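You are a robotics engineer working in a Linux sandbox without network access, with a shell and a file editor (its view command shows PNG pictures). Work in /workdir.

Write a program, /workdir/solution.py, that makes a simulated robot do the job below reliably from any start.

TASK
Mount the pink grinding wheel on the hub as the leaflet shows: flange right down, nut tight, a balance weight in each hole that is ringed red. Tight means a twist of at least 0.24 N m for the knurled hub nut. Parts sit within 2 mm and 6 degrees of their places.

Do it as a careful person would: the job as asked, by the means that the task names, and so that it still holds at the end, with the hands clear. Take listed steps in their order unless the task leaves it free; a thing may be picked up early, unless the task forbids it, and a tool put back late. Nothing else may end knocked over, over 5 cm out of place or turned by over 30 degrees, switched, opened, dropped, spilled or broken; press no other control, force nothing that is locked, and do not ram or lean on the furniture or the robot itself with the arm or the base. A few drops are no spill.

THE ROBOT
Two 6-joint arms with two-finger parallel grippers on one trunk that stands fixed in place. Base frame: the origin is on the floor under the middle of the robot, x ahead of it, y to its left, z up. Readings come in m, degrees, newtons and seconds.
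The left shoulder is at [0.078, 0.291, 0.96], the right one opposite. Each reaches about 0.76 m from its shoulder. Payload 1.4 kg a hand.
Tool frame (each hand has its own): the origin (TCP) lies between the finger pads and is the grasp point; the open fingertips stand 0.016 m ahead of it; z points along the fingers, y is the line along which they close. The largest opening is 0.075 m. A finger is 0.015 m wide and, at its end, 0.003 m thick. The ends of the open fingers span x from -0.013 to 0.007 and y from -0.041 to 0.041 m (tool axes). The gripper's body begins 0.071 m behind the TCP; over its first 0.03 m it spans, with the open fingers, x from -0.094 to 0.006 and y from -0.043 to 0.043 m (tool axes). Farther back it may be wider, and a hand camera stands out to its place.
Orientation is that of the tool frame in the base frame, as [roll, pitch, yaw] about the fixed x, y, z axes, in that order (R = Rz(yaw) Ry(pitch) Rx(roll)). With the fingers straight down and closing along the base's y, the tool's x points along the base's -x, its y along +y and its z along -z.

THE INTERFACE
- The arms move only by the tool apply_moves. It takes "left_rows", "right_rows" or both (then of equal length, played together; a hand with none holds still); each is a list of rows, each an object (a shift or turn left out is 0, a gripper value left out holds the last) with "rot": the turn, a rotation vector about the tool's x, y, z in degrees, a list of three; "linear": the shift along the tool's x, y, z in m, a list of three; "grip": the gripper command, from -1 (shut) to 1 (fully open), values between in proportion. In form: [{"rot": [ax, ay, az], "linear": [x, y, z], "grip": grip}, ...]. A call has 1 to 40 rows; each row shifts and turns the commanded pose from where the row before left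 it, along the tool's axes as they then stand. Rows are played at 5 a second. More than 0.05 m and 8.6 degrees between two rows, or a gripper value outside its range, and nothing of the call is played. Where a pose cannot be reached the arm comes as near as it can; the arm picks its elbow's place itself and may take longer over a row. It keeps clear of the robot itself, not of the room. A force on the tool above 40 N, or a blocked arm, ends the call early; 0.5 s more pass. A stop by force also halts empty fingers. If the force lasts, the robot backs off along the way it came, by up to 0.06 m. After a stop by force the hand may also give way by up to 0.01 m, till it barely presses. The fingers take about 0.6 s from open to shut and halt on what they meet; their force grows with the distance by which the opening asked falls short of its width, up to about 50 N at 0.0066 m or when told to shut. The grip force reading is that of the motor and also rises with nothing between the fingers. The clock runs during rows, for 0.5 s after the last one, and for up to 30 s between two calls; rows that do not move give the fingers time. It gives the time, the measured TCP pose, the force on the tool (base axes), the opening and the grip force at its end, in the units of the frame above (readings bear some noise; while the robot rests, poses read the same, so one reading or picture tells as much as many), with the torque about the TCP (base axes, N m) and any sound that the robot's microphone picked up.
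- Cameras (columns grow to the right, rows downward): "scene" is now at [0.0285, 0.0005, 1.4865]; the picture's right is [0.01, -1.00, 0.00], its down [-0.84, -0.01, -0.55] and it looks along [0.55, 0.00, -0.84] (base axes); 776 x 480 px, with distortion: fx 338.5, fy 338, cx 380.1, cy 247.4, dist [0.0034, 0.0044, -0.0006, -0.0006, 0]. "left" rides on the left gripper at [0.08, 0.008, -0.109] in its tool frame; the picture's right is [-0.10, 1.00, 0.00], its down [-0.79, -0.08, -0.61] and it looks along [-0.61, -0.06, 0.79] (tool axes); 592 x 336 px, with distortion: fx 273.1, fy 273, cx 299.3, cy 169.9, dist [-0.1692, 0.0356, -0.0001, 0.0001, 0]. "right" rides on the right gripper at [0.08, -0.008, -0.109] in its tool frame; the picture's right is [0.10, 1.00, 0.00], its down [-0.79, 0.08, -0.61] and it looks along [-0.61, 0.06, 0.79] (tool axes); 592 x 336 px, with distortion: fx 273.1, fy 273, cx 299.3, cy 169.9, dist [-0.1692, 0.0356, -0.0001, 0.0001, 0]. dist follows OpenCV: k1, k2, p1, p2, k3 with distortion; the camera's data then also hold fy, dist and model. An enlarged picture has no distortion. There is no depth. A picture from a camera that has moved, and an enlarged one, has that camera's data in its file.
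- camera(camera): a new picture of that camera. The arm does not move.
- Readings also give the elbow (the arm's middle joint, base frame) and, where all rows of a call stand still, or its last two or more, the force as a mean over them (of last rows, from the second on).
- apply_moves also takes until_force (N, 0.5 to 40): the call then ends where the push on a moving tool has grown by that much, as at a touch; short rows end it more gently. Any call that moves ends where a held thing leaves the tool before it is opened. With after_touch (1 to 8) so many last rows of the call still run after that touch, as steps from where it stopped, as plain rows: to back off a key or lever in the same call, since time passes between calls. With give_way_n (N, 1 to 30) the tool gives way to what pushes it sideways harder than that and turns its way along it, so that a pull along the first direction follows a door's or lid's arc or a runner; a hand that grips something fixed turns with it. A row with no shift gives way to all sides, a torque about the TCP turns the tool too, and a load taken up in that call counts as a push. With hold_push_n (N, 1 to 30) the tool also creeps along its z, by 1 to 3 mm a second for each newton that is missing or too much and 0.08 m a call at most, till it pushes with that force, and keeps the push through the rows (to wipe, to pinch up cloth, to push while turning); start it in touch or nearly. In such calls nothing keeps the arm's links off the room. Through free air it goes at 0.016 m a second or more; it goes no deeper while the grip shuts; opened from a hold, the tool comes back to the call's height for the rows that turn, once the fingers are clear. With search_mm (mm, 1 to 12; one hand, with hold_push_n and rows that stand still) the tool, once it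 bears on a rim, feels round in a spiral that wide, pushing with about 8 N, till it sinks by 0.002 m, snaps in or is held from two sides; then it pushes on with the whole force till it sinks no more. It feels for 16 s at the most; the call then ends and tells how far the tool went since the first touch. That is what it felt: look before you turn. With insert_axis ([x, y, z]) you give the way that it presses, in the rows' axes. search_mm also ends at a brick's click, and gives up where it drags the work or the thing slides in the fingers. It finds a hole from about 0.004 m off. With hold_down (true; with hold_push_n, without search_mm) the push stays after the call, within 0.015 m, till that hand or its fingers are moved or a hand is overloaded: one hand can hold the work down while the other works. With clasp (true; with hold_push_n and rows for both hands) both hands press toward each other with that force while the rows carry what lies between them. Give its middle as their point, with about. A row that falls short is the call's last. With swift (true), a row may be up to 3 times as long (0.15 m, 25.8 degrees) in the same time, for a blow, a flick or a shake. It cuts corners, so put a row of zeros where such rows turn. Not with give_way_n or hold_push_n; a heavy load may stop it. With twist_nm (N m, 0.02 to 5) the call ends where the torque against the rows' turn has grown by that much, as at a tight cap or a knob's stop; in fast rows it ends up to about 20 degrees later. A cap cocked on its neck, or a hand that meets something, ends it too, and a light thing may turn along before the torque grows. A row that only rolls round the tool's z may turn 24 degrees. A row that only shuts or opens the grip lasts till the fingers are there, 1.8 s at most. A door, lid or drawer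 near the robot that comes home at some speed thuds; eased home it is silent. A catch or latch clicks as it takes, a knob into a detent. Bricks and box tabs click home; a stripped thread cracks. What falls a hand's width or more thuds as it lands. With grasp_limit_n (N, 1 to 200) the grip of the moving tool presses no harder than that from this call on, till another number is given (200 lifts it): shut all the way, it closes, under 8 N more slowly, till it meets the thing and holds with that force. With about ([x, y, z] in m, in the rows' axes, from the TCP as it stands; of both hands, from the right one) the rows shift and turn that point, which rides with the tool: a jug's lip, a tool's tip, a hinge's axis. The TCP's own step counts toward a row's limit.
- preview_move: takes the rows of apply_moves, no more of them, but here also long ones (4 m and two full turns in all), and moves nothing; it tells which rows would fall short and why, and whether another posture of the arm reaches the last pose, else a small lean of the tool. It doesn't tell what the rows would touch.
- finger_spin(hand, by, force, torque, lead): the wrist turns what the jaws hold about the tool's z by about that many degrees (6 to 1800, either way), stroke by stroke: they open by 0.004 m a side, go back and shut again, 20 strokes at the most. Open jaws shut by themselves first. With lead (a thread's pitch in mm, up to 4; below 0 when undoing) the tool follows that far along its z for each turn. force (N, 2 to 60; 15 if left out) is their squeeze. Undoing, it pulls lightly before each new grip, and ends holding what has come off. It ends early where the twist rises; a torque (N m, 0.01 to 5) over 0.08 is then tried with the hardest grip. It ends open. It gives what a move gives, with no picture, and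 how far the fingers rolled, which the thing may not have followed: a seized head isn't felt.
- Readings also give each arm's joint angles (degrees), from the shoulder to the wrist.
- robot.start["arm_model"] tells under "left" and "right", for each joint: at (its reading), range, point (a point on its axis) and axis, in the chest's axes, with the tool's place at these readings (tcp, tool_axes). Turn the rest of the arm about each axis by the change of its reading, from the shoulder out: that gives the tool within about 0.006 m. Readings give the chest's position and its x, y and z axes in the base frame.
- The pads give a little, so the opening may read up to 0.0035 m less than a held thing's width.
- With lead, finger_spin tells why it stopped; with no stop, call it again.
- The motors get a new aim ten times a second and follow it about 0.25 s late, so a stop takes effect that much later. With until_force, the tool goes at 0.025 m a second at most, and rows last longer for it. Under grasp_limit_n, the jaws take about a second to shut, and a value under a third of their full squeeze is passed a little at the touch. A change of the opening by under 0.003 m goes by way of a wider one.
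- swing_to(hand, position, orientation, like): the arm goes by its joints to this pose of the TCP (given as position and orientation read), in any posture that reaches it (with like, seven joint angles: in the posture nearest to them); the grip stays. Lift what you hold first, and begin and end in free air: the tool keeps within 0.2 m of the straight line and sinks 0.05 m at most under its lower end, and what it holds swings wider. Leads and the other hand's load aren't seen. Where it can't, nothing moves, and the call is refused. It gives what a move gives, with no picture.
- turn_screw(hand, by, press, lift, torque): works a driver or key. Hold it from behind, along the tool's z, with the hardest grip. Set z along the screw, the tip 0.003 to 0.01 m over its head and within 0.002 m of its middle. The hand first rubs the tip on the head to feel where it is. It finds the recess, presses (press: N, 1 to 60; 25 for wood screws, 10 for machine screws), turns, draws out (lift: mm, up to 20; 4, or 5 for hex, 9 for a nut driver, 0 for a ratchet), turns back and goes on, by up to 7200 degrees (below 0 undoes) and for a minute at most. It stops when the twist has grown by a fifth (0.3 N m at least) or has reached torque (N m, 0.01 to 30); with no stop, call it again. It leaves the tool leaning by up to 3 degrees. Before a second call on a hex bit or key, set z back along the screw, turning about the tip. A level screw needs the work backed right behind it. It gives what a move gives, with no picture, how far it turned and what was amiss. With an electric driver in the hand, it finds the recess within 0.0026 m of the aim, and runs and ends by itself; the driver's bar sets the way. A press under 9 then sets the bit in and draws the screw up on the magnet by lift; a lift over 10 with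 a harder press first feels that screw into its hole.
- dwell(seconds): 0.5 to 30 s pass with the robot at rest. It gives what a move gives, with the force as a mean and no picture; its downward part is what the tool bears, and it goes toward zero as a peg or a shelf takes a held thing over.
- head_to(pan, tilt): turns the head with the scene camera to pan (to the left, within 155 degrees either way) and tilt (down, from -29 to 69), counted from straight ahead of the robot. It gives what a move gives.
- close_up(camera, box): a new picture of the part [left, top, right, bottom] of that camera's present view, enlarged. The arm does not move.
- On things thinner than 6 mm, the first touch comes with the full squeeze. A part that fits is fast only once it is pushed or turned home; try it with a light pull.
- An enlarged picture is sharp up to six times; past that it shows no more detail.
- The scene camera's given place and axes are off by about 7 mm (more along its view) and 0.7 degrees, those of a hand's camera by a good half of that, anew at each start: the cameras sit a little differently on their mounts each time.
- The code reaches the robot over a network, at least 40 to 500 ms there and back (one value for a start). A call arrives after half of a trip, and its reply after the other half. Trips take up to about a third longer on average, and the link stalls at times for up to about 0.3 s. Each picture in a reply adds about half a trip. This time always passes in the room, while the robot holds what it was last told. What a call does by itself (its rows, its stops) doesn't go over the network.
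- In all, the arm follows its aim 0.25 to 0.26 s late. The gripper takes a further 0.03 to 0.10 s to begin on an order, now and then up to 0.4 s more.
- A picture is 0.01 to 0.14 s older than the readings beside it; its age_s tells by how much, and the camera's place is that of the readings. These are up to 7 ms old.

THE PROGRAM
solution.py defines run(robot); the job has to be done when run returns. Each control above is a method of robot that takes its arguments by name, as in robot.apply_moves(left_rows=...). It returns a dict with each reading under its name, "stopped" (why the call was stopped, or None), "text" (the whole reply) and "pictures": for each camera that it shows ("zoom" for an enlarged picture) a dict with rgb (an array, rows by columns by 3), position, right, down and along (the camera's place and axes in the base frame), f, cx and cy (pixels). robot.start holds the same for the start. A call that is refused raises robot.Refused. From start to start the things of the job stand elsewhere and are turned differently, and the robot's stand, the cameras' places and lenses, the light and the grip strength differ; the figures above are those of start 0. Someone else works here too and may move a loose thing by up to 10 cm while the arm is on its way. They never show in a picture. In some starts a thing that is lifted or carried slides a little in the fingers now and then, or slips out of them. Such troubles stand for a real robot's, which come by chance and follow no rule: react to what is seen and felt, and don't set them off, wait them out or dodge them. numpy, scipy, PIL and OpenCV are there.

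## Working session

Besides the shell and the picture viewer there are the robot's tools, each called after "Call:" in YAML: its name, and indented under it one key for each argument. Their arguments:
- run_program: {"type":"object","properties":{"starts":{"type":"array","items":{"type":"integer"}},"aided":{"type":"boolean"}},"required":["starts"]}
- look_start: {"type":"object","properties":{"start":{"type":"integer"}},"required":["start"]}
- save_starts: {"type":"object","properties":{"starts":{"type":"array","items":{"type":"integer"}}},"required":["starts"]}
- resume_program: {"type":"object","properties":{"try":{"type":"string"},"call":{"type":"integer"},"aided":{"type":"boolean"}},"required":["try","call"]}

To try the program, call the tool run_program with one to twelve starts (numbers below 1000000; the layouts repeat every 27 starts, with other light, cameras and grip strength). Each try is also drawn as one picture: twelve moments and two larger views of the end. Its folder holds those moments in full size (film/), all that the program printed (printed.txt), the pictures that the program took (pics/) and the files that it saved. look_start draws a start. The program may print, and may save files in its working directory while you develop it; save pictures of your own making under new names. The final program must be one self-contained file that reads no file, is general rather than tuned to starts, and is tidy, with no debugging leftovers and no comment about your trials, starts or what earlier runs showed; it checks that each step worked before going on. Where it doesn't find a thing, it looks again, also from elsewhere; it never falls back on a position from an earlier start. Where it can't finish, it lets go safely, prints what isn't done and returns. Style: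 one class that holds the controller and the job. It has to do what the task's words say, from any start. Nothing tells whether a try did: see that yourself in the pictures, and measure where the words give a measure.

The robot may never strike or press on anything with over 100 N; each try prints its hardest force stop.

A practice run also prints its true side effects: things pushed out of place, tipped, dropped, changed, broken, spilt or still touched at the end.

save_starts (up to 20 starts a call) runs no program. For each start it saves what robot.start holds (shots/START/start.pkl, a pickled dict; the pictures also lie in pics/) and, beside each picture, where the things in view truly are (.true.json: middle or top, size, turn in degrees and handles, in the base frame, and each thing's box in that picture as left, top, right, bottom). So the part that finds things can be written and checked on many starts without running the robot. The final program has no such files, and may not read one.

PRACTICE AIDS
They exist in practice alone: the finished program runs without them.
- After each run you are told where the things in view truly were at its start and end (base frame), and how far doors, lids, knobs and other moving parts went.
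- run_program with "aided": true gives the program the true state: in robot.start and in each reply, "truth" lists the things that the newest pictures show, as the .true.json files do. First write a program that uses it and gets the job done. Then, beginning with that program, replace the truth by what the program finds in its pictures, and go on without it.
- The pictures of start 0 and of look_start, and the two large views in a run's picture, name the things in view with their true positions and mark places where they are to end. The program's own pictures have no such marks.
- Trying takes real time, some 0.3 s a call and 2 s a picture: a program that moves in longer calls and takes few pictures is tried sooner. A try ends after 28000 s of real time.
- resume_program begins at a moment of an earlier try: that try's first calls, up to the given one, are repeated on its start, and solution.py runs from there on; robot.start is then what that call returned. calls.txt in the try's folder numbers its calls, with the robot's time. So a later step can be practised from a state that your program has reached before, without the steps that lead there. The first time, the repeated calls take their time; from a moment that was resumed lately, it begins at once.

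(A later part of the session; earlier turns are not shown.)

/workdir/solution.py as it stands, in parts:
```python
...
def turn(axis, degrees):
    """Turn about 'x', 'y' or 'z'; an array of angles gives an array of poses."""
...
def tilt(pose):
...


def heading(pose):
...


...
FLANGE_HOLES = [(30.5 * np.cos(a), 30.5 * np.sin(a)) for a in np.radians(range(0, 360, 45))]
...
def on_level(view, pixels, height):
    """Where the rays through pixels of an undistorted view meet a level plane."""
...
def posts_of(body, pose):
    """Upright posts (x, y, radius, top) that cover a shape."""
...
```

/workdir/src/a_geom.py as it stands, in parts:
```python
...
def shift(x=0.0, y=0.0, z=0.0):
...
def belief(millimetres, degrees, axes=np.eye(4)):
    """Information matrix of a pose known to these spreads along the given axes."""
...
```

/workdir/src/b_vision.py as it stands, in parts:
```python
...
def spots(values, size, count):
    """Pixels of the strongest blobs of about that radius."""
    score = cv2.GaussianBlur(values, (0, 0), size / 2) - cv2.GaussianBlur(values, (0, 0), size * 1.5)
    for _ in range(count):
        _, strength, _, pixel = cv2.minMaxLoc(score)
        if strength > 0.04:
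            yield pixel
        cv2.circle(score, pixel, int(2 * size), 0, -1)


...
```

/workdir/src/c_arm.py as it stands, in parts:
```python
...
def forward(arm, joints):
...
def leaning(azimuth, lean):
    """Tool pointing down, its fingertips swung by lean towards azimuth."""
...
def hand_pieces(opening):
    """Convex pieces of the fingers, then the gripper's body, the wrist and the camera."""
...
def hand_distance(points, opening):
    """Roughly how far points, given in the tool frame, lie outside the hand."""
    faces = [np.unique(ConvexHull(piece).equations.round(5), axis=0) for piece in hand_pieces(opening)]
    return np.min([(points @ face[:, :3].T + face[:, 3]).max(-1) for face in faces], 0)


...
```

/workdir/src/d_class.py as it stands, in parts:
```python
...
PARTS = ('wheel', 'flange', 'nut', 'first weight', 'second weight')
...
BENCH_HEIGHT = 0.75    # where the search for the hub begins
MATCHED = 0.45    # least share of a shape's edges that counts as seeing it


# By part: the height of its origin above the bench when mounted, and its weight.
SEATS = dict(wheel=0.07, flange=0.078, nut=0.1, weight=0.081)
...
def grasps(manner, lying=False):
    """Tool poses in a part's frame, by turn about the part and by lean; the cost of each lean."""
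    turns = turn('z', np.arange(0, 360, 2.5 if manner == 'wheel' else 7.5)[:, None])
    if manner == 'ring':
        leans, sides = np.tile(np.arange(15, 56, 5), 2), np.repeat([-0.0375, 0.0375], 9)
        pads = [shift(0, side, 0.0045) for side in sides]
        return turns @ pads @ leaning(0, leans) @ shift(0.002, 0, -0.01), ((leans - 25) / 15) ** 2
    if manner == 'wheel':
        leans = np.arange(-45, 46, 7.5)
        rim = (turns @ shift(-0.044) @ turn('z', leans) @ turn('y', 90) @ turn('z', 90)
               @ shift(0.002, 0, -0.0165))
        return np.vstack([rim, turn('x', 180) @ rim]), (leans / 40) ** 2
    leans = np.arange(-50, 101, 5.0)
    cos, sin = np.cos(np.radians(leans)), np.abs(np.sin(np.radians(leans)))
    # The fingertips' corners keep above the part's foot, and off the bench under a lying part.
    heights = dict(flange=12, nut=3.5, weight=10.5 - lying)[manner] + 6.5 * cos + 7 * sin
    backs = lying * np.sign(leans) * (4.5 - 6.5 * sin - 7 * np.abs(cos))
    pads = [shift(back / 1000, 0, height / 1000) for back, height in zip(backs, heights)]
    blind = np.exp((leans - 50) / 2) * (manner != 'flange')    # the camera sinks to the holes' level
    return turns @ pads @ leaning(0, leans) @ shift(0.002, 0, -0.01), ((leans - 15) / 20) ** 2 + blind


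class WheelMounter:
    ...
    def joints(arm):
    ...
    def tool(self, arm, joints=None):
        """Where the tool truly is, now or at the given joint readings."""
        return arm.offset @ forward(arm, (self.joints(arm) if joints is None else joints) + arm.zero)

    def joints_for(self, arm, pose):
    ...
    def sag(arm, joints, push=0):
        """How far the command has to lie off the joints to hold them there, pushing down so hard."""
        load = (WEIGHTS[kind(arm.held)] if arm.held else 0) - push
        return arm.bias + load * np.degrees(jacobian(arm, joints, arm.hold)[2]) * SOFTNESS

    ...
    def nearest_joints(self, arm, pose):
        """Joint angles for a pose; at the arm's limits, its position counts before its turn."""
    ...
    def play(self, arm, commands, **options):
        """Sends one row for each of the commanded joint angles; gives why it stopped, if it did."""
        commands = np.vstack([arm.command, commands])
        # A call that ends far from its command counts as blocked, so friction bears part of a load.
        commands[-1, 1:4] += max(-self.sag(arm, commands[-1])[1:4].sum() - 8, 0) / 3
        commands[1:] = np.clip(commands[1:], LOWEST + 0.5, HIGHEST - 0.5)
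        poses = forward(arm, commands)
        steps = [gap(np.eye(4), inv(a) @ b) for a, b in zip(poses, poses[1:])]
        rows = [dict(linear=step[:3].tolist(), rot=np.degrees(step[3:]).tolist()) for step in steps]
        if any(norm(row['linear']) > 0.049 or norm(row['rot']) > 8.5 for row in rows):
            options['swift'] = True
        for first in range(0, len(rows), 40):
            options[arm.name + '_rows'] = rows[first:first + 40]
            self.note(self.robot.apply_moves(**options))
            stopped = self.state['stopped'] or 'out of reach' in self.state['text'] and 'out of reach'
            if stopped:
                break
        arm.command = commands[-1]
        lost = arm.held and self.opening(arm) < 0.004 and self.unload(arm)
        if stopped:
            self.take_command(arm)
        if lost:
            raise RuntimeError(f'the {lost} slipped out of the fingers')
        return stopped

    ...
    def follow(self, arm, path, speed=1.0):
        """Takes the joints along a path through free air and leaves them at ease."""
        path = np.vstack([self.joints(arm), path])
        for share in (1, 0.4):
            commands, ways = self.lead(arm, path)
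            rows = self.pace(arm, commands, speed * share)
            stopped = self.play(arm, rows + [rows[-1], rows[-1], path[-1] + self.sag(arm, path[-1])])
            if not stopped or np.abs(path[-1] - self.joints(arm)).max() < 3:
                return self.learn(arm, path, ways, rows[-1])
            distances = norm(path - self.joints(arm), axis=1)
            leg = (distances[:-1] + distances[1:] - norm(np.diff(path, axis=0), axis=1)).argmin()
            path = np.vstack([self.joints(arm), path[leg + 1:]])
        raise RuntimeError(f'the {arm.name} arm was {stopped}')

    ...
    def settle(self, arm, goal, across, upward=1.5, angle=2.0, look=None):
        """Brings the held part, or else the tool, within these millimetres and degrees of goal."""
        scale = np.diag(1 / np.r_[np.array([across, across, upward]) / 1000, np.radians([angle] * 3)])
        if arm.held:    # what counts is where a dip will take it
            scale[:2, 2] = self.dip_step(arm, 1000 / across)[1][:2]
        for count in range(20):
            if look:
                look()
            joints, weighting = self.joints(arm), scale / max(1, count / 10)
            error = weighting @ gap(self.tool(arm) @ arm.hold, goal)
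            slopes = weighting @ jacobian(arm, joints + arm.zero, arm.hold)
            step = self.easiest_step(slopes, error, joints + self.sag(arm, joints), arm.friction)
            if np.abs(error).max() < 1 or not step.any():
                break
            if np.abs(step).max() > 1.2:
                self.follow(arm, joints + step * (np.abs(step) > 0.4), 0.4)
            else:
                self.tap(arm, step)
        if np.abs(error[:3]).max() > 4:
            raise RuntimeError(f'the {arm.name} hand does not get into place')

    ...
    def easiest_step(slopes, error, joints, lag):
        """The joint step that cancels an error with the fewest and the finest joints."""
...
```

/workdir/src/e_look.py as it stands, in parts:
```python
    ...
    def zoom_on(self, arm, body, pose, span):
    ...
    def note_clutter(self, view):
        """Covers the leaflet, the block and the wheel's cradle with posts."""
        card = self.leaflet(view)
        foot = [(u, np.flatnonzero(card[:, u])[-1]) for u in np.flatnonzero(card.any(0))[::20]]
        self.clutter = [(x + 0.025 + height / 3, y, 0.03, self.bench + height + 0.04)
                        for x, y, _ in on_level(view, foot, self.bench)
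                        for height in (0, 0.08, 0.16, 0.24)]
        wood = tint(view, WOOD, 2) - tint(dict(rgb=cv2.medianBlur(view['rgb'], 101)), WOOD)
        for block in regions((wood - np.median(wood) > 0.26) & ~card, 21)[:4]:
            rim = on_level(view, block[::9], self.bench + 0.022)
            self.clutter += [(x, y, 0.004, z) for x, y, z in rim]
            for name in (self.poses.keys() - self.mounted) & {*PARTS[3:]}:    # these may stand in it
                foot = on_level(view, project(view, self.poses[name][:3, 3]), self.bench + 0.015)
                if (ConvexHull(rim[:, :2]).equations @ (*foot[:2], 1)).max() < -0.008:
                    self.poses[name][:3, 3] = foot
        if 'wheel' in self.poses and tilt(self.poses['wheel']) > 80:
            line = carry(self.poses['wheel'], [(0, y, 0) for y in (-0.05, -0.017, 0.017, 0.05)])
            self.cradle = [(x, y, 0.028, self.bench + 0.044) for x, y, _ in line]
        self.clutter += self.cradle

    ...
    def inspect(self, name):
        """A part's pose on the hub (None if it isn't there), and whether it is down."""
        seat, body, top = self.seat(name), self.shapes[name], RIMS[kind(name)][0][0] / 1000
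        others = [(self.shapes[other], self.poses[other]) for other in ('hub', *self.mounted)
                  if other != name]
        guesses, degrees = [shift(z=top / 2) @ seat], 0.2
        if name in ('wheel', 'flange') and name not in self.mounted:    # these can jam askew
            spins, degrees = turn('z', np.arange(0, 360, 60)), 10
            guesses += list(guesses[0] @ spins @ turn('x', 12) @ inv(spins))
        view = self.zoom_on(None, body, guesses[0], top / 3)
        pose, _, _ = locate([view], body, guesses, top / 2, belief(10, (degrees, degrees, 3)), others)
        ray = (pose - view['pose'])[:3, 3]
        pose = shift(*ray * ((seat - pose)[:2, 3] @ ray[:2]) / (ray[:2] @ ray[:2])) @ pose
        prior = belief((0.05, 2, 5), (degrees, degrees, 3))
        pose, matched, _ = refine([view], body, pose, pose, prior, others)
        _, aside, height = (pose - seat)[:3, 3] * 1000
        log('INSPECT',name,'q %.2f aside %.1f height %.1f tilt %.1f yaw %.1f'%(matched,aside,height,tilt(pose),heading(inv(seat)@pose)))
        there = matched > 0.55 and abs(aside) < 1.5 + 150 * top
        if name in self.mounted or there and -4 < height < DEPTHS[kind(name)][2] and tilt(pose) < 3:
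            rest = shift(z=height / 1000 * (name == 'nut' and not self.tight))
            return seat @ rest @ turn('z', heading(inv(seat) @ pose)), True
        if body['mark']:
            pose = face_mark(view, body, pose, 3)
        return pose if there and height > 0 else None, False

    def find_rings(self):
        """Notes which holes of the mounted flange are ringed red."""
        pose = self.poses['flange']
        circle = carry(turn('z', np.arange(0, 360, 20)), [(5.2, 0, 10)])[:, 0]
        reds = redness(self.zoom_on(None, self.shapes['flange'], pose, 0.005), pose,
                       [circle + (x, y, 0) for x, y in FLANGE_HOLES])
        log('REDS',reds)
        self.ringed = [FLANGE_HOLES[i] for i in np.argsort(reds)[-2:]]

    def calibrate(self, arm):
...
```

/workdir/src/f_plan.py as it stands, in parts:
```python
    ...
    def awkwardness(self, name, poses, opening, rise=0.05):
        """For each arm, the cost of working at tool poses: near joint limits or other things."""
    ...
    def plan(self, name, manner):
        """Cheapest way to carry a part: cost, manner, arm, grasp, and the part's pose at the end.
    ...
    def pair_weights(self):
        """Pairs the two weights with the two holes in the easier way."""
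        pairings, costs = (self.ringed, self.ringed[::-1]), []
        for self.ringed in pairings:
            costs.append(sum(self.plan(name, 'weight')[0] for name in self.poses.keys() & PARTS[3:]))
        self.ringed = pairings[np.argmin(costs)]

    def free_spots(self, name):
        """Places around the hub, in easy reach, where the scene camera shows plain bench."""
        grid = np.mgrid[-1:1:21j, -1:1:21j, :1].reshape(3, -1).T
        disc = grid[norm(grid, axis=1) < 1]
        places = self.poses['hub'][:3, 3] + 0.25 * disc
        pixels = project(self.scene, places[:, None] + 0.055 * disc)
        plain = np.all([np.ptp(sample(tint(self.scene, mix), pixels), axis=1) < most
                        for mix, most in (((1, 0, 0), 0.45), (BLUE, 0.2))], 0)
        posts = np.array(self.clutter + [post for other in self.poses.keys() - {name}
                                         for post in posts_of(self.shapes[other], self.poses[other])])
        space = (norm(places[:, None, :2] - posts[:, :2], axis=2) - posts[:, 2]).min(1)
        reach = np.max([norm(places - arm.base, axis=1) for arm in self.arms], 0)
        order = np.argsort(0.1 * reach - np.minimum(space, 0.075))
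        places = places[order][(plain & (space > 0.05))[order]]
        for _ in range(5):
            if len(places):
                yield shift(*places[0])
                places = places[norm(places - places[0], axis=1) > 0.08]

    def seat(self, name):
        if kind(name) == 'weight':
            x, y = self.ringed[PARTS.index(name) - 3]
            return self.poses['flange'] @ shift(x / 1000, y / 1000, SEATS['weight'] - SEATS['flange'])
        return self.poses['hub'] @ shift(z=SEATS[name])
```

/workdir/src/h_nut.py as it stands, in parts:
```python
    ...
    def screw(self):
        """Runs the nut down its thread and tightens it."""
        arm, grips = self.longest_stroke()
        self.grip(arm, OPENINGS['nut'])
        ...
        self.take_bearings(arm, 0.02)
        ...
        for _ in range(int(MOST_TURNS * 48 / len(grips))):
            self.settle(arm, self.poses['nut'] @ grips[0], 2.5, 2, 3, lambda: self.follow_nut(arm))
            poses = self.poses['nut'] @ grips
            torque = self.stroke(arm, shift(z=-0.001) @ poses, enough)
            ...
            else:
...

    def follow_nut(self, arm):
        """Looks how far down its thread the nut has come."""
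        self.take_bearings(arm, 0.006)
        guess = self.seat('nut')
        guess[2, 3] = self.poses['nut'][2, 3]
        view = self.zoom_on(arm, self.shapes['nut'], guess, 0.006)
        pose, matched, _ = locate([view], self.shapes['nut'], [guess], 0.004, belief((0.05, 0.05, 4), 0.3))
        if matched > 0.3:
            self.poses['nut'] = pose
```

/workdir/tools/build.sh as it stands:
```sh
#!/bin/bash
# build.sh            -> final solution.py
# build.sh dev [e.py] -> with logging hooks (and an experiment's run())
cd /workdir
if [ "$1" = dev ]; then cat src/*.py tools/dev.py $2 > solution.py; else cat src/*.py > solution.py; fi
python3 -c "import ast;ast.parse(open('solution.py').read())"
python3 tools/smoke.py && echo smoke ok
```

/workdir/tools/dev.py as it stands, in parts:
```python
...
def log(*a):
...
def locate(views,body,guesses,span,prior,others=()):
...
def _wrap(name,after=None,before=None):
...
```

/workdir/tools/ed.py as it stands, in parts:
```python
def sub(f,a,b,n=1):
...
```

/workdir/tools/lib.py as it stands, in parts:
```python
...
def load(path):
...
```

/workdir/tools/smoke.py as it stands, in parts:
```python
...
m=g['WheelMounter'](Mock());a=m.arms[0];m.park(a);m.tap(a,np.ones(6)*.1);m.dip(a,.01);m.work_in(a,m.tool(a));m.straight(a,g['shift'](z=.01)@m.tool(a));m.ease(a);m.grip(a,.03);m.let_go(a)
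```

```bash
cd /workdir; ls runs | tr '\n' ' '; echo; grep -h REDS runs/*/log.txt | cut -c1-100 | tail -50; awk 'length>100{print FILENAME":"FNR": "length}' src/*; python3 -c "
import json,glob
t=json.load(open(glob.glob('shots/0/pics/*scene*.true.json')[0]));t=t['things'] if isinstance(t,dict) else t
print([x['name'] for x in t])"
```

```text
020_start4 021_start0 021_start9 022_start9 023_start4 023_start9 024_start3 024_start4 025_start3 026_start3 027_start4 028_start4 029_start4 030_start4 031_start4 032_start4 033_start16 033_start18 034_start18 035_start16 035_start18 036_start0 036_start1 036_start10 036_start11 036_start13 036_start14 036_start3 036_start5 037_start3 038_start12 038_start15 038_start17 038_start19 038_start2 038_start21 038_start23 038_start4 038_start6 038_start7 038_start8 038_start9 039_start1 039_start17 039_start2 039_start20 039_start21 039_start24 039_start26 039_start8 040_start10 041_start21 041_start4 041_start6 042_start29 042_start30 042_start31 042_start35 042_start39 042_start44 042_start47 042_start48 042_start49 042_start51 042_start52 042_start53 043_start29 043_start31 044_start31 045_start53 046_start30 047_start53 048_start29 049_start53 050_start54 050_start55 050_start56 050_start57 050_start58 050_start59 050_start60 050_start61 050_start62 050_start63 050_start64 050_start65 051_start54 051_start55 051_start57 051_start58 051_start59 051_start60 051_start63 051_start64 052_start54 052_start55 052_start57 052_start58 052_start59 052_start63 053_start54 053_start55 053_start57 053_start58 054_start66 054_start67 054_start68 054_start69 054_start70 054_start71 054_start72 054_start73 054_start74 054_start75 054_start76 054_start82 055_start69 056_start69 057_start57 058_start55 059_start82 060_start82 061_start69 062_start77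 062_start78 062_start79 062_start80 062_start81 062_start83 062_start84 062_start85 062_start86 062_start87 062_start88 062_start89 063_start89 064_start85 065_start100 065_start101 065_start90 065_start91 065_start92 065_start93 065_start94 065_start95 065_start96 065_start97 065_start98 065_start99 
[172 t273.1] REDS [-0.02 -0.   -0.    0.59 -0.02 -0.    0.54 -0.  ]
[230 t330.6] REDS [ 0.   -0.   -0.01  0.82 -0.    0.    0.76  0.01]
[168 t207.7] REDS [-0.01 -0.03 -0.04  0.83  0.01  0.01  0.73  0.  ]
[790 t838.7] REDS [-0.02 -0.03 -0.03  0.39 -0.03 -0.03  0.35 -0.02]
[219 t287.7] REDS [ 0.01 -0.02 -0.02  0.53  0.    0.01  0.45  0.01]
[238 t332.3] REDS [ 0.03  0.02 -0.    0.43  0.03  0.03  0.38  0.03]
[178 t197.4] REDS [0.02 0.01 0.01 0.88 0.02 0.03 0.87 0.03]
[379 t444.9] REDS [ 0.   -0.01 -0.    0.93  0.    0.    0.91  0.01]
[190 t219.1] REDS [-0.   -0.01 -0.01  0.71 -0.   -0.    0.67 -0.  ]
[226 t265.6] REDS [-0.   -0.03 -0.03  0.49 -0.02 -0.    0.41 -0.  ]
[178 t237.2] REDS [ 0.   -0.01 -0.01  0.94 -0.    0.    0.94  0.  ]
[219 t407.7] REDS [-0.01 -0.04 -0.04  0.79 -0.    0.    0.68 -0.  ]
[263 t486.9] REDS [-0.01 -0.02 -0.02  0.49 -0.03 -0.01  0.4  -0.  ]
[235 t332.9] REDS [-0.01 -0.01 -0.02  0.69 -0.01 -0.03  0.61 -0.03]
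[191 t248.9] REDS [ 0.    0.   -0.01  0.56  0.01  0.    0.53  0.  ]
[161 t281.0] REDS [ 0.   -0.01 -0.01  0.91  0.    0.01  0.87  0.01]
[182 t246.9] REDS [0.04 0.03 0.03 0.53 0.04 0.04 0.5  0.04]
[212 t253.3] REDS [-0.   -0.01 -0.02  0.92 -0.    0.    0.9   0.  ]
[154 t184.9] REDS [-0.01 -0.02 -0.02  0.68 -0.01  0.01  0.64  0.02]
[213 t315.3] REDS [ 0.02  0.   -0.    0.74  0.01  0.02  0.67  0.02]
[180 t204.0] REDS [ 0.   -0.01 -0.01  0.82 -0.    0.    0.78  0.01]
[201 t220.4] REDS [0.   0.   0.   0.3  0.   0.   0.29 0.  ]
[225 t302.9] REDS [-0.01 -0.02 -0.02  0.86 -0.01 -0.    0.8  -0.  ]
[226 t300.3] REDS [-0.03 -0.02 -0.02  0.51 -0.04 -0.01  0.44 -0.01]
[206 t255.3] REDS [ 0.02  0.01 -0.    0.47  0.02  0.02  0.47  0.02]
[275 t407.9] REDS [ 0.   -0.01 -0.03  0.68  0.   -0.    0.56  0.  ]
[195 t291.3] REDS [-0.01 -0.01 -0.01  0.88 -0.01 -0.01  0.85 -0.02]
[245 t335.9] REDS [-0.02 -0.02 -0.01  0.61 -0.02 -0.01  0.41 -0.01]
[178 t287.8] REDS [-0.   -0.02 -0.02  0.77  0.    0.    0.68  0.  ]
[203 t307.7] REDS [-0.02 -0.02 -0.05  0.42 -0.02 -0.01  0.35 -0.02]
[208 t301.1] REDS [ 0.   -0.02 -0.01  0.96  0.    0.01  0.94  0.01]
[216 t351.3] REDS [-0.01 -0.03 -0.02  0.59 -0.01 -0.01  0.51 -0.01]
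[244 t314.1] REDS [ 0.   -0.   -0.01  0.49  0.01  0.01  0.49  0.01]
[204 t257.0] REDS [-0.01 -0.02 -0.02  0.94 -0.    0.    0.9   0.  ]
[199 t271.8] REDS [ 0.   -0.01 -0.01  0.81 -0.    0.    0.77  0.  ]
[212 t287.3] REDS [-0.01 -0.02 -0.02  0.52 -0.01  0.01  0.46  0.01]
[180 t247.3] REDS [-0.01 -0.01 -0.01  0.58 -0.01 -0.    0.53  0.02]
[297 t378.8] REDS [-0.01 -0.02 -0.02  0.86 -0.01 -0.01  0.83 -0.  ]
[218 t267.5] REDS [0.01 0.   0.   0.77 0.   0.01 0.76 0.02]
[194 t270.4] REDS [-0.01 -0.01 -0.01  0.83 -0.01 -0.    0.8   0.  ]
[257 t337.2] REDS [ 0.   -0.01 -0.02  0.5  -0.    0.    0.46  0.  ]
[214 t276.4] REDS [ 0.   -0.03 -0.02  0.79  0.    0.01  0.69  0.01]
[206 t313.2] REDS [ 0.01 -0.   -0.    0.74  0.01  0.01  0.66  0.01]
[207 t252.0] REDS [-0.01 -0.02 -0.02  0.61 -0.01 -0.    0.53 -0.  ]
[220 t257.6] REDS [-0.01 -0.01 -0.01  0.78  0.01  0.03  0.65 -0.  ]
[202 t268.1] REDS [-0.02 -0.02 -0.02  0.44 -0.02 -0.02  0.37 -0.02]
[174 t225.4] REDS [0.01 0.01 0.   0.46 0.01 0.01 0.43 0.01]
[212 t275.4] REDS [-0.02 -0.03 -0.02  0.58 -0.07 -0.01  0.5  -0.01]
[234 t297.9] REDS [-0.01 -0.01 -0.01  0.71 -0.01 -0.01  0.64 -0.01]
[200 t226.9] REDS [-0.   -0.02 -0.02  0.43 -0.02  0.03  0.39  0.04]
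src/b_vision.py:191: 101
src/c_arm.py:95: 103
src/d_class.py:60: 101
src/d_class.py:61: 102
src/d_class.py:120: 101
src/d_class.py:127: 101
src/d_class.py:162: 102
src/d_class.py:210: 101
src/d_class.py:241: 103
src/d_class.py:250: 102
src/d_class.py:280: 104
src/e_look.py:126: 101
src/e_look.py:148: 101
src/e_look.py:181: 102
src/e_look.py:187: 136
src/f_plan.py:39: 102
src/f_plan.py:48: 104
src/f_plan.py:58: 101
src/f_plan.py:70: 102
src/f_plan.py:83: 102
src/g_handle.py:21: 102
src/g_handle.py:66: 107
src/h_nut.py:12: 101
src/h_nut.py:68: 107
src/i_job.py:23: 181
['pink grinding wheel', 'wheel flange', 'balance weight', 'balance weight', 'knurled hub nut', 'small beech block', 'wheel cradle']
```

```bash
cd /workdir; cat tools/smoke.py tools/sm.py tools/ed.py; ls runs/065_start94 | head -20; cat runs/065_start94/printed.txt; df -h /workdir | tail -1
```

```text
# kinematic mock: exercises the motion code of solution.py (no pictures)
import runpy,pickle,os,numpy as np
from scipy.spatial.transform import Rotation as R
os.makedirs('/tmp/smoke',exist_ok=True);g=runpy.run_path('/workdir/solution.py');os.chdir('/tmp/smoke')
class Mock:
    class Refused(Exception): pass
    def __init__(s): s.start=pickle.load(open('/workdir/shots/0/start.pkl','rb'));s.s=dict(s.start,stopped=None,text='')
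    def swing_to(s,**k): return dict(s.s)
    def apply_moves(s,**k):
        for h in('left','right'):
            p=np.array(s.s[h+'_position']);r=R.from_euler('xyz',s.s[h+'_orientation'],degrees=True)
            for row in k.get(h+'_rows',[]):
                p=p+r.apply(row.get('linear',[0,0,0]));r=r*R.from_rotvec(row.get('rot',[0,0,0]),degrees=True)
            s.s[h+'_position']=p.tolist();s.s[h+'_orientation']=r.as_euler('xyz',degrees=True).tolist()
        return dict(s.s)
m=g['WheelMounter'](Mock());a=m.arms[0];m.park(a);m.tap(a,np.ones(6)*.1);m.dip(a,.01);m.work_in(a,m.tool(a));m.straight(a,g['shift'](z=.01)@m.tool(a));m.ease(a);m.grip(a,.03);m.let_go(a)
# sm.py RUN : one compact line per stage for each start of a run
import sys,glob,re
for d in sorted(glob.glob(f'/workdir/runs/{sys.argv[1]}_start*'),key=lambda d:int(d.split('start')[-1])):
    if len(sys.argv)>2 and d.split('start')[-1] not in sys.argv[2:]: continue
    out=[];cur='';tw=[]
    try: L=open(d+'/log.txt').read().split('\n')
    except OSError: continue
    for l in L:
        m=re.match(r'\[(\d+) t([\d.]+)\] +(.*)',l)
        if not m: continue
        n,t,x=m.groups();w=x.split()
        if w[0]=='PLAN':
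            i=2 if 'weight' not in x else 3
            out.append(f'\n  #{n} {w[1][:2]} {w[i+1][0]}{w[i+3]} c{w[i]}:')
        elif w[0]=='SCREW': out.append(f'\n  #{n} screw:')
        elif w[0]=='TWIST': tw.append(w[2])
        elif w[0]=='settle' and not tw and int(w[1])>0: out.append('s'+w[1])
        elif w[0] in('dip','work_in','PLACE','SET_DOWN','RELEASE'): out.append({'dip':'d','work_in':'W','PLACE':'|','SET_DOWN':'|DOWN','RELEASE':'R'}[w[0]])
        elif w[0]=='INSPECT':
            if tw: out.append(f'{len(tw)}x ..'+' '.join(tw[-5:]));tw=[]
            i=w.index('q');out.append(f'<{w[1][:2]} {w[i+1][1:]} {w[i+3]} {w[i+5]}>')
        elif w[0]=='PROBLEM': out.append(f'\n  #{n} !! {x[8:]}')
        elif w[0]=='TEXT' and 'torque grew' not in x: out.append(f'(#{n} {x[18:90]})')
    print('==',d.split('/')[-1],' '.join(out))
def sub(f,a,b,n=1):
    f='/workdir/src/'+f if '/' not in f else f
    s=open(f).read();assert s.count(a)>=1,(f,a);open(f,'w').write(s.replace(a,b) if n==0 else s.replace(a,b,n))
def between(f,a,b,new):
    f='/workdir/src/'+f if '/' not in f else f
    s=open(f).read();i=s.index(a);j=s.index(b,i) if b else len(s);open(f,'w').write(s[:i]+new+s[j:])
calls.txt
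cp0014_wheel.pkl
cp0111_wheel.pkl
cp0133_flange.pkl
cp0158_flange.pkl
cp0223_nut.pkl
cp0237_nut.pkl
cp0284_nut.pkl
cp0398_first.pkl
cp0447_second.pkl
film
film.png
fit0008_hub.jpg
fit0009_wheel.jpg
fit0010_wheel.jpg
fit0011_flange.jpg
fit0012_nut.jpg
fit0013_weight.jpg
fit0014_weight.jpg
fit0017_x.jpg
While mounting the flange: the flange slipped out of the fingers.
While mounting the nut: the nut is not where it was.
Done: wheel, flange, nut and both weights are mounted.
/dev/vda        252G   14G   68G  17% /
```

```bash
cd /workdir; cat > /tmp/edit.py <<'EOF'
exec(open('tools/ed.py').read())
import re
for f in ('e_look.py','i_job.py'):
    p='/workdir/src/'+f
    open(p+'.new','w').writelines(l for l in open(p) if not re.match(r'\s+log\(',l))
    import os; os.replace(p+'.new',p)
sub('b_vision.py',"""    score = cv2.GaussianBlur(values, (0, 0), size / 2) - cv2.GaussianBlur(values, (0, 0), size * 1.5)
""","""    blob, around = [cv2.GaussianBlur(values, (0, 0), size * share) for share in (0.5, 1.5)]
    score = blob - around
""")
sub('c_arm.py',"""    faces = [np.unique(ConvexHull(piece).equations.round(5), axis=0) for piece in hand_pieces(opening)]
""","""    faces = [np.unique(ConvexHull(piece).equations.round(5), axis=0)
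             for piece in hand_pieces(opening)]
""")
sub('d_class.py',"""MATCHED = 0.45    # least share of a shape's edges that counts as seeing it


""","""MATCHED = 0.45    # least share of a shape's edges that counts as seeing it

""")
sub('d_class.py',"""    blind = np.exp((leans - 50) / 2) * (manner != 'flange')    # the camera sinks to the holes' level
    return turns @ pads @ leaning(0, leans) @ shift(0.002, 0, -0.01), ((leans - 15) / 20) ** 2 + blind
""","""    blind = np.exp((leans - 50) / 2) * (manner != 'flange')    # the camera sees the holes edge on
    return (turns @ pads @ leaning(0, leans) @ shift(0.002, 0, -0.01),
            ((leans - 15) / 20) ** 2 + blind)
""")
sub('d_class.py',"""        return arm.offset @ forward(arm, (self.joints(arm) if joints is None else joints) + arm.zero)
""","""        joints = self.joints(arm) if joints is None else joints
        return arm.offset @ forward(arm, joints + arm.zero)
""")
sub('d_class.py',"How far the command has to lie off the joints to hold them there, pushing down so hard.","How far the command must lie off the joints to hold them there, pushing down so hard.")
sub('d_class.py',"""            stopped = self.state['stopped'] or 'out of reach' in self.state['text'] and 'out of reach'
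""","""            fell_short = 'out of reach' in self.state['text']
            stopped = self.state['stopped'] or ('out of reach' if fell_short else None)
""")
sub('d_class.py',"""            stopped = self.play(arm, rows + [rows[-1], rows[-1], path[-1] + self.sag(arm, path[-1])])
""","""            stopped = self.play(arm, rows + rows[-1:] * 2 + [path[-1] + self.sag(arm, path[-1])])
""")
sub('d_class.py',"""        scale = np.diag(1 / np.r_[np.array([across, across, upward]) / 1000, np.radians([angle] * 3)])
""","""        scale = np.sqrt(belief((across, across, upward), angle))
""")
sub('d_class.py',"""            step = self.easiest_step(slopes, error, joints + self.sag(arm, joints), arm.friction)
""","""            step = self.easiest_step(slopes, error, joints + self.sag(arm, joints), arm.friction)
""")
EOF
python3 /tmp/edit.py; awk 'length>100{print FILENAME":"FNR": "$0}' src/*
```

```text
src/d_class.py:243:         self.play(arm, [rest] + [rest + on * part for part in parts if part.any() for on in (1, 0, 0)],
src/d_class.py:282:                 options.append((np.hypot(norm(left), norm(scatter)) + 4 * max(left.max() - 1, 0), step))
src/e_look.py:126:             costs = self.awkwardness(None, poses, 0.075)[side] + (leans + azimuths * outward[1]) / 10
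src/e_look.py:148:             for name in (self.poses.keys() - self.mounted) & {*PARTS[3:]}:    # these may stand in it
src/e_look.py:181:         pose, _, _ = locate([view], body, guesses, top / 2, belief(10, (degrees, degrees, 3)), others)
src/f_plan.py:39:         ways = [(seats, giving, turns, 0) for turns in range(1 if name == 'flange' else len(options))]
src/f_plan.py:48:         totals = np.array([taking + np.roll(costs, -turns, 1) + rest for _, costs, turns, rest in ways])
src/f_plan.py:58:             costs.append(sum(self.plan(name, 'weight')[0] for name in self.poses.keys() & PARTS[3:]))
src/f_plan.py:70:                                          for post in posts_of(self.shapes[other], self.poses[other])])
src/f_plan.py:83:             return self.poses['flange'] @ shift(x / 1000, y / 1000, SEATS['weight'] - SEATS['flange'])
src/g_handle.py:21:         goal, short = [self.tool(arm, self.nearest_joints(arm, self.poses[name] @ grasp @ shift(z=z)))
src/g_handle.py:66:             spins, prior = [0, -8, 8] if 'flange' in stack and span > 0.01 else [0], belief(span * 1000, 1)
src/h_nut.py:12:             strokes.append((len(turns) - 3 * lean_costs[lean], self.arms[arm], options[turns, lean]))
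src/h_nut.py:68:         pose, matched, _ = locate([view], self.shapes['nut'], [guess], 0.004, belief((0.05, 0.05, 4), 0.3))
```

```bash
cd /workdir; cat > /tmp/edit.py <<'EOF'
exec(open('tools/ed.py').read())
sub('d_class.py',"""        self.play(arm, [rest] + [rest + on * part for part in parts if part.any() for on in (1, 0, 0)],
                  swift=True)
""","""        rows = [rest + on * part for part in parts if part.any() for on in (1, 0, 0)]
        self.play(arm, [rest] + rows, swift=True)
""")
sub('d_class.py',"""                options.append((np.hypot(norm(left), norm(scatter)) + 4 * max(left.max() - 1, 0), step))
""","""                cost = np.hypot(norm(left), norm(scatter)) + 4 * max(left.max() - 1, 0)
                options.append((cost, step))
""")
sub('e_look.py',"""            costs = self.awkwardness(None, poses, 0.075)[side] + (leans + azimuths * outward[1]) / 10
""","""            costs = self.awkwardness(None, poses, 0.075)[side]
            costs += (leans + azimuths * outward[1]) / 10
""")
sub('e_look.py',"""            for name in (self.poses.keys() - self.mounted) & {*PARTS[3:]}:    # these may stand in it
""","""            for name in (self.poses.keys() - self.mounted) & {*PARTS[3:]}:    # may stand in it
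""")
sub('e_look.py',"""        pose, _, _ = locate([view], body, guesses, top / 2, belief(10, (degrees, degrees, 3)), others)
""","""        spread = degrees, degrees, 3
        pose, _, _ = locate([view], body, guesses, top / 2, belief(10, spread), others)
""")
sub('e_look.py',"""        prior = belief((0.05, 2, 5), (degrees, degrees, 3))
        pose, matched, _ = refine([view], body, pose, pose, prior, others)
""","""        pose, matched, _ = refine([view], body, pose, pose, belief((0.05, 2, 5), spread), others)
""")
sub('e_look.py',"""                        for x, y, _ in on_level(view, foot, self.bench)
""","""                        for x, y, _ in on_level(view, np.reshape(foot, (-1, 2)), self.bench)
""")
sub('e_look.py',"""        self.ringed = [FLANGE_HOLES[i] for i in np.argsort(reds)[-2:]]
""","""        order = np.argsort(reds)
        if reds[order[-2]] < reds[order[-3]] + 0.1:
            raise RuntimeError('the red rings do not show')
        self.ringed = [FLANGE_HOLES[i] for i in order[-2:]]
""")
sub('f_plan.py',"""        ways = [(seats, giving, turns, 0) for turns in range(1 if name == 'flange' else len(options))]
""","""        ways = [(seats, giving, turns, 0)
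                for turns in range(1 if name == 'flange' else len(options))]
""")
sub('f_plan.py',"""        totals = np.array([taking + np.roll(costs, -turns, 1) + rest for _, costs, turns, rest in ways])
""","""        totals = np.array([taking + np.roll(costs, -turns, 1) + rest
                           for _, costs, turns, rest in ways])
""")
sub('f_plan.py',"""        pairings, costs = (self.ringed, self.ringed[::-1]), []
        for self.ringed in pairings:
            costs.append(sum(self.plan(name, 'weight')[0] for name in self.poses.keys() & PARTS[3:]))
""","""        weights = self.poses.keys() & PARTS[3:]
        pairings, costs = (self.ringed, self.ringed[::-1]), []
        for self.ringed in pairings:
            costs.append(sum(self.plan(name, 'weight')[0] for name in weights))
""")
sub('f_plan.py',"""        posts = np.array(self.clutter + [post for other in self.poses.keys() - {name}
                                         for post in posts_of(self.shapes[other], self.poses[other])])
""","""        parts = [posts_of(self.shapes[other], self.poses[other])
                 for other in self.poses.keys() - {name}]
        posts = np.array(sum(parts, self.clutter))
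""")
sub('f_plan.py',"""            x, y = self.ringed[PARTS.index(name) - 3]
            return self.poses['flange'] @ shift(x / 1000, y / 1000, SEATS['weight'] - SEATS['flange'])
""","""            x, y = np.divide(self.ringed[PARTS.index(name) - 3], 1000)
            return self.poses['flange'] @ shift(x, y, SEATS['weight'] - SEATS['flange'])
""")
sub('g_handle.py',"""        goal, short = [self.tool(arm, self.nearest_joints(arm, self.poses[name] @ grasp @ shift(z=z)))
                       for z in (0, -0.035)]
""","""        wanted = self.poses[name] @ grasp
        goal, short = [self.tool(arm, self.nearest_joints(arm, wanted @ shift(z=z)))
                       for z in (0, -0.035)]
""")
sub('g_handle.py',"""            spins, prior = [0, -8, 8] if 'flange' in stack and span > 0.01 else [0], belief(span * 1000, 1)
            seen, matched, _ = locate(views, body, hub @ turn('z', spins), span, prior, others)
""","""            guesses = hub @ turn('z', [0, -8, 8] if 'flange' in stack and span > 0.01 else [0])
            prior = belief(span * 1000, 1)
            seen, matched, _ = locate(views, body, guesses, span, prior, others)
""")
sub('h_nut.py',"""            strokes.append((len(turns) - 3 * lean_costs[lean], self.arms[arm], options[turns, lean]))
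""","""            merit = len(turns) - 3 * lean_costs[lean]
            strokes.append((merit, self.arms[arm], options[turns, lean]))
        if not strokes:
            raise RuntimeError('neither hand has room to turn the nut')
""")
sub('h_nut.py',"""        guess = self.seat('nut')
        guess[2, 3] = self.poses['nut'][2, 3]
        view = self.zoom_on(arm, self.shapes['nut'], guess, 0.006)
        pose, matched, _ = locate([view], self.shapes['nut'], [guess], 0.004, belief((0.05, 0.05, 4), 0.3))
""","""        body, guess = self.shapes['nut'], self.seat('nut')
        guess[2, 3] = self.poses['nut'][2, 3]
        view = self.zoom_on(arm, body, guess, 0.006)
        pose, matched, _ = locate([view], body, [guess], 0.004, belief((0.05, 0.05, 4), 0.3))
""")
sub('h_nut.py',"""                self.follow_nut(arm)
                self.tight =""","""                print(f'The nut took a twist of {torque - np.median(idle):.2f} N m.')
                self.follow_nut(arm)
                self.tight =""")
s=open('tools/dev.py').read()
s+='''
def _insp(s,r,b,name):
    pose,down=r;q=_Q[0][1];p=_Q[0][0];S=s.seat(name);_,aside,height=(p-S)[:3,3]*1000
    log('INSPECT',name,'q %.2f aside %.1f height %.1f tilt %.1f yaw %.1f'%(q,aside,height,tilt(p),heading(inv(S)@p)))
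_Q=[None];_refine=refine
def refine(*a,**k):
    _Q[0]=_refine(*a,**k);return _Q[0]
_wrap('inspect',_insp)
_PLANS=[]
_wrap('plan',lambda s,r,b,*a:_PLANS.append(r))
def _plan(s,arm,name,manner,grasp,span):
    cost,_,_,_,end=[p for p in _PLANS if p[3] is grasp][-1];_PLANS.clear()
    log('PLAN',name,'%.1f'%cost,arm.name,'lean %.0f'%(180-tilt(grasp)),s.joints_for(arm,s.poses[name]@grasp).round(),s.joints_for(arm,end@grasp).round(),end[:3,3]*1000)
_wrap('pick',None,_plan)
import builtins
def print(*a,**k):
    if 'file' not in k and _M[0]: log('PROBLEM' if str(a[0]).startswith('While') else 'SAID',' '.join(map(str,a)).split(': ')[-1])
    builtins.print(*a,**k)
'''
open('tools/dev.py','w').write(s)
EOF
python3 /tmp/edit.py; awk 'length>100{print FILENAME":"FNR": "$0}' src/*; tools/build.sh; python3 -m pyflakes solution.py 2>&1 | head; cp solution.py backup/solution_clean_066.py; tools/build.sh dev; cp -r src backup/src_066
```

```text
smoke ok
python3.13: No module named pyflakes
smoke ok
```

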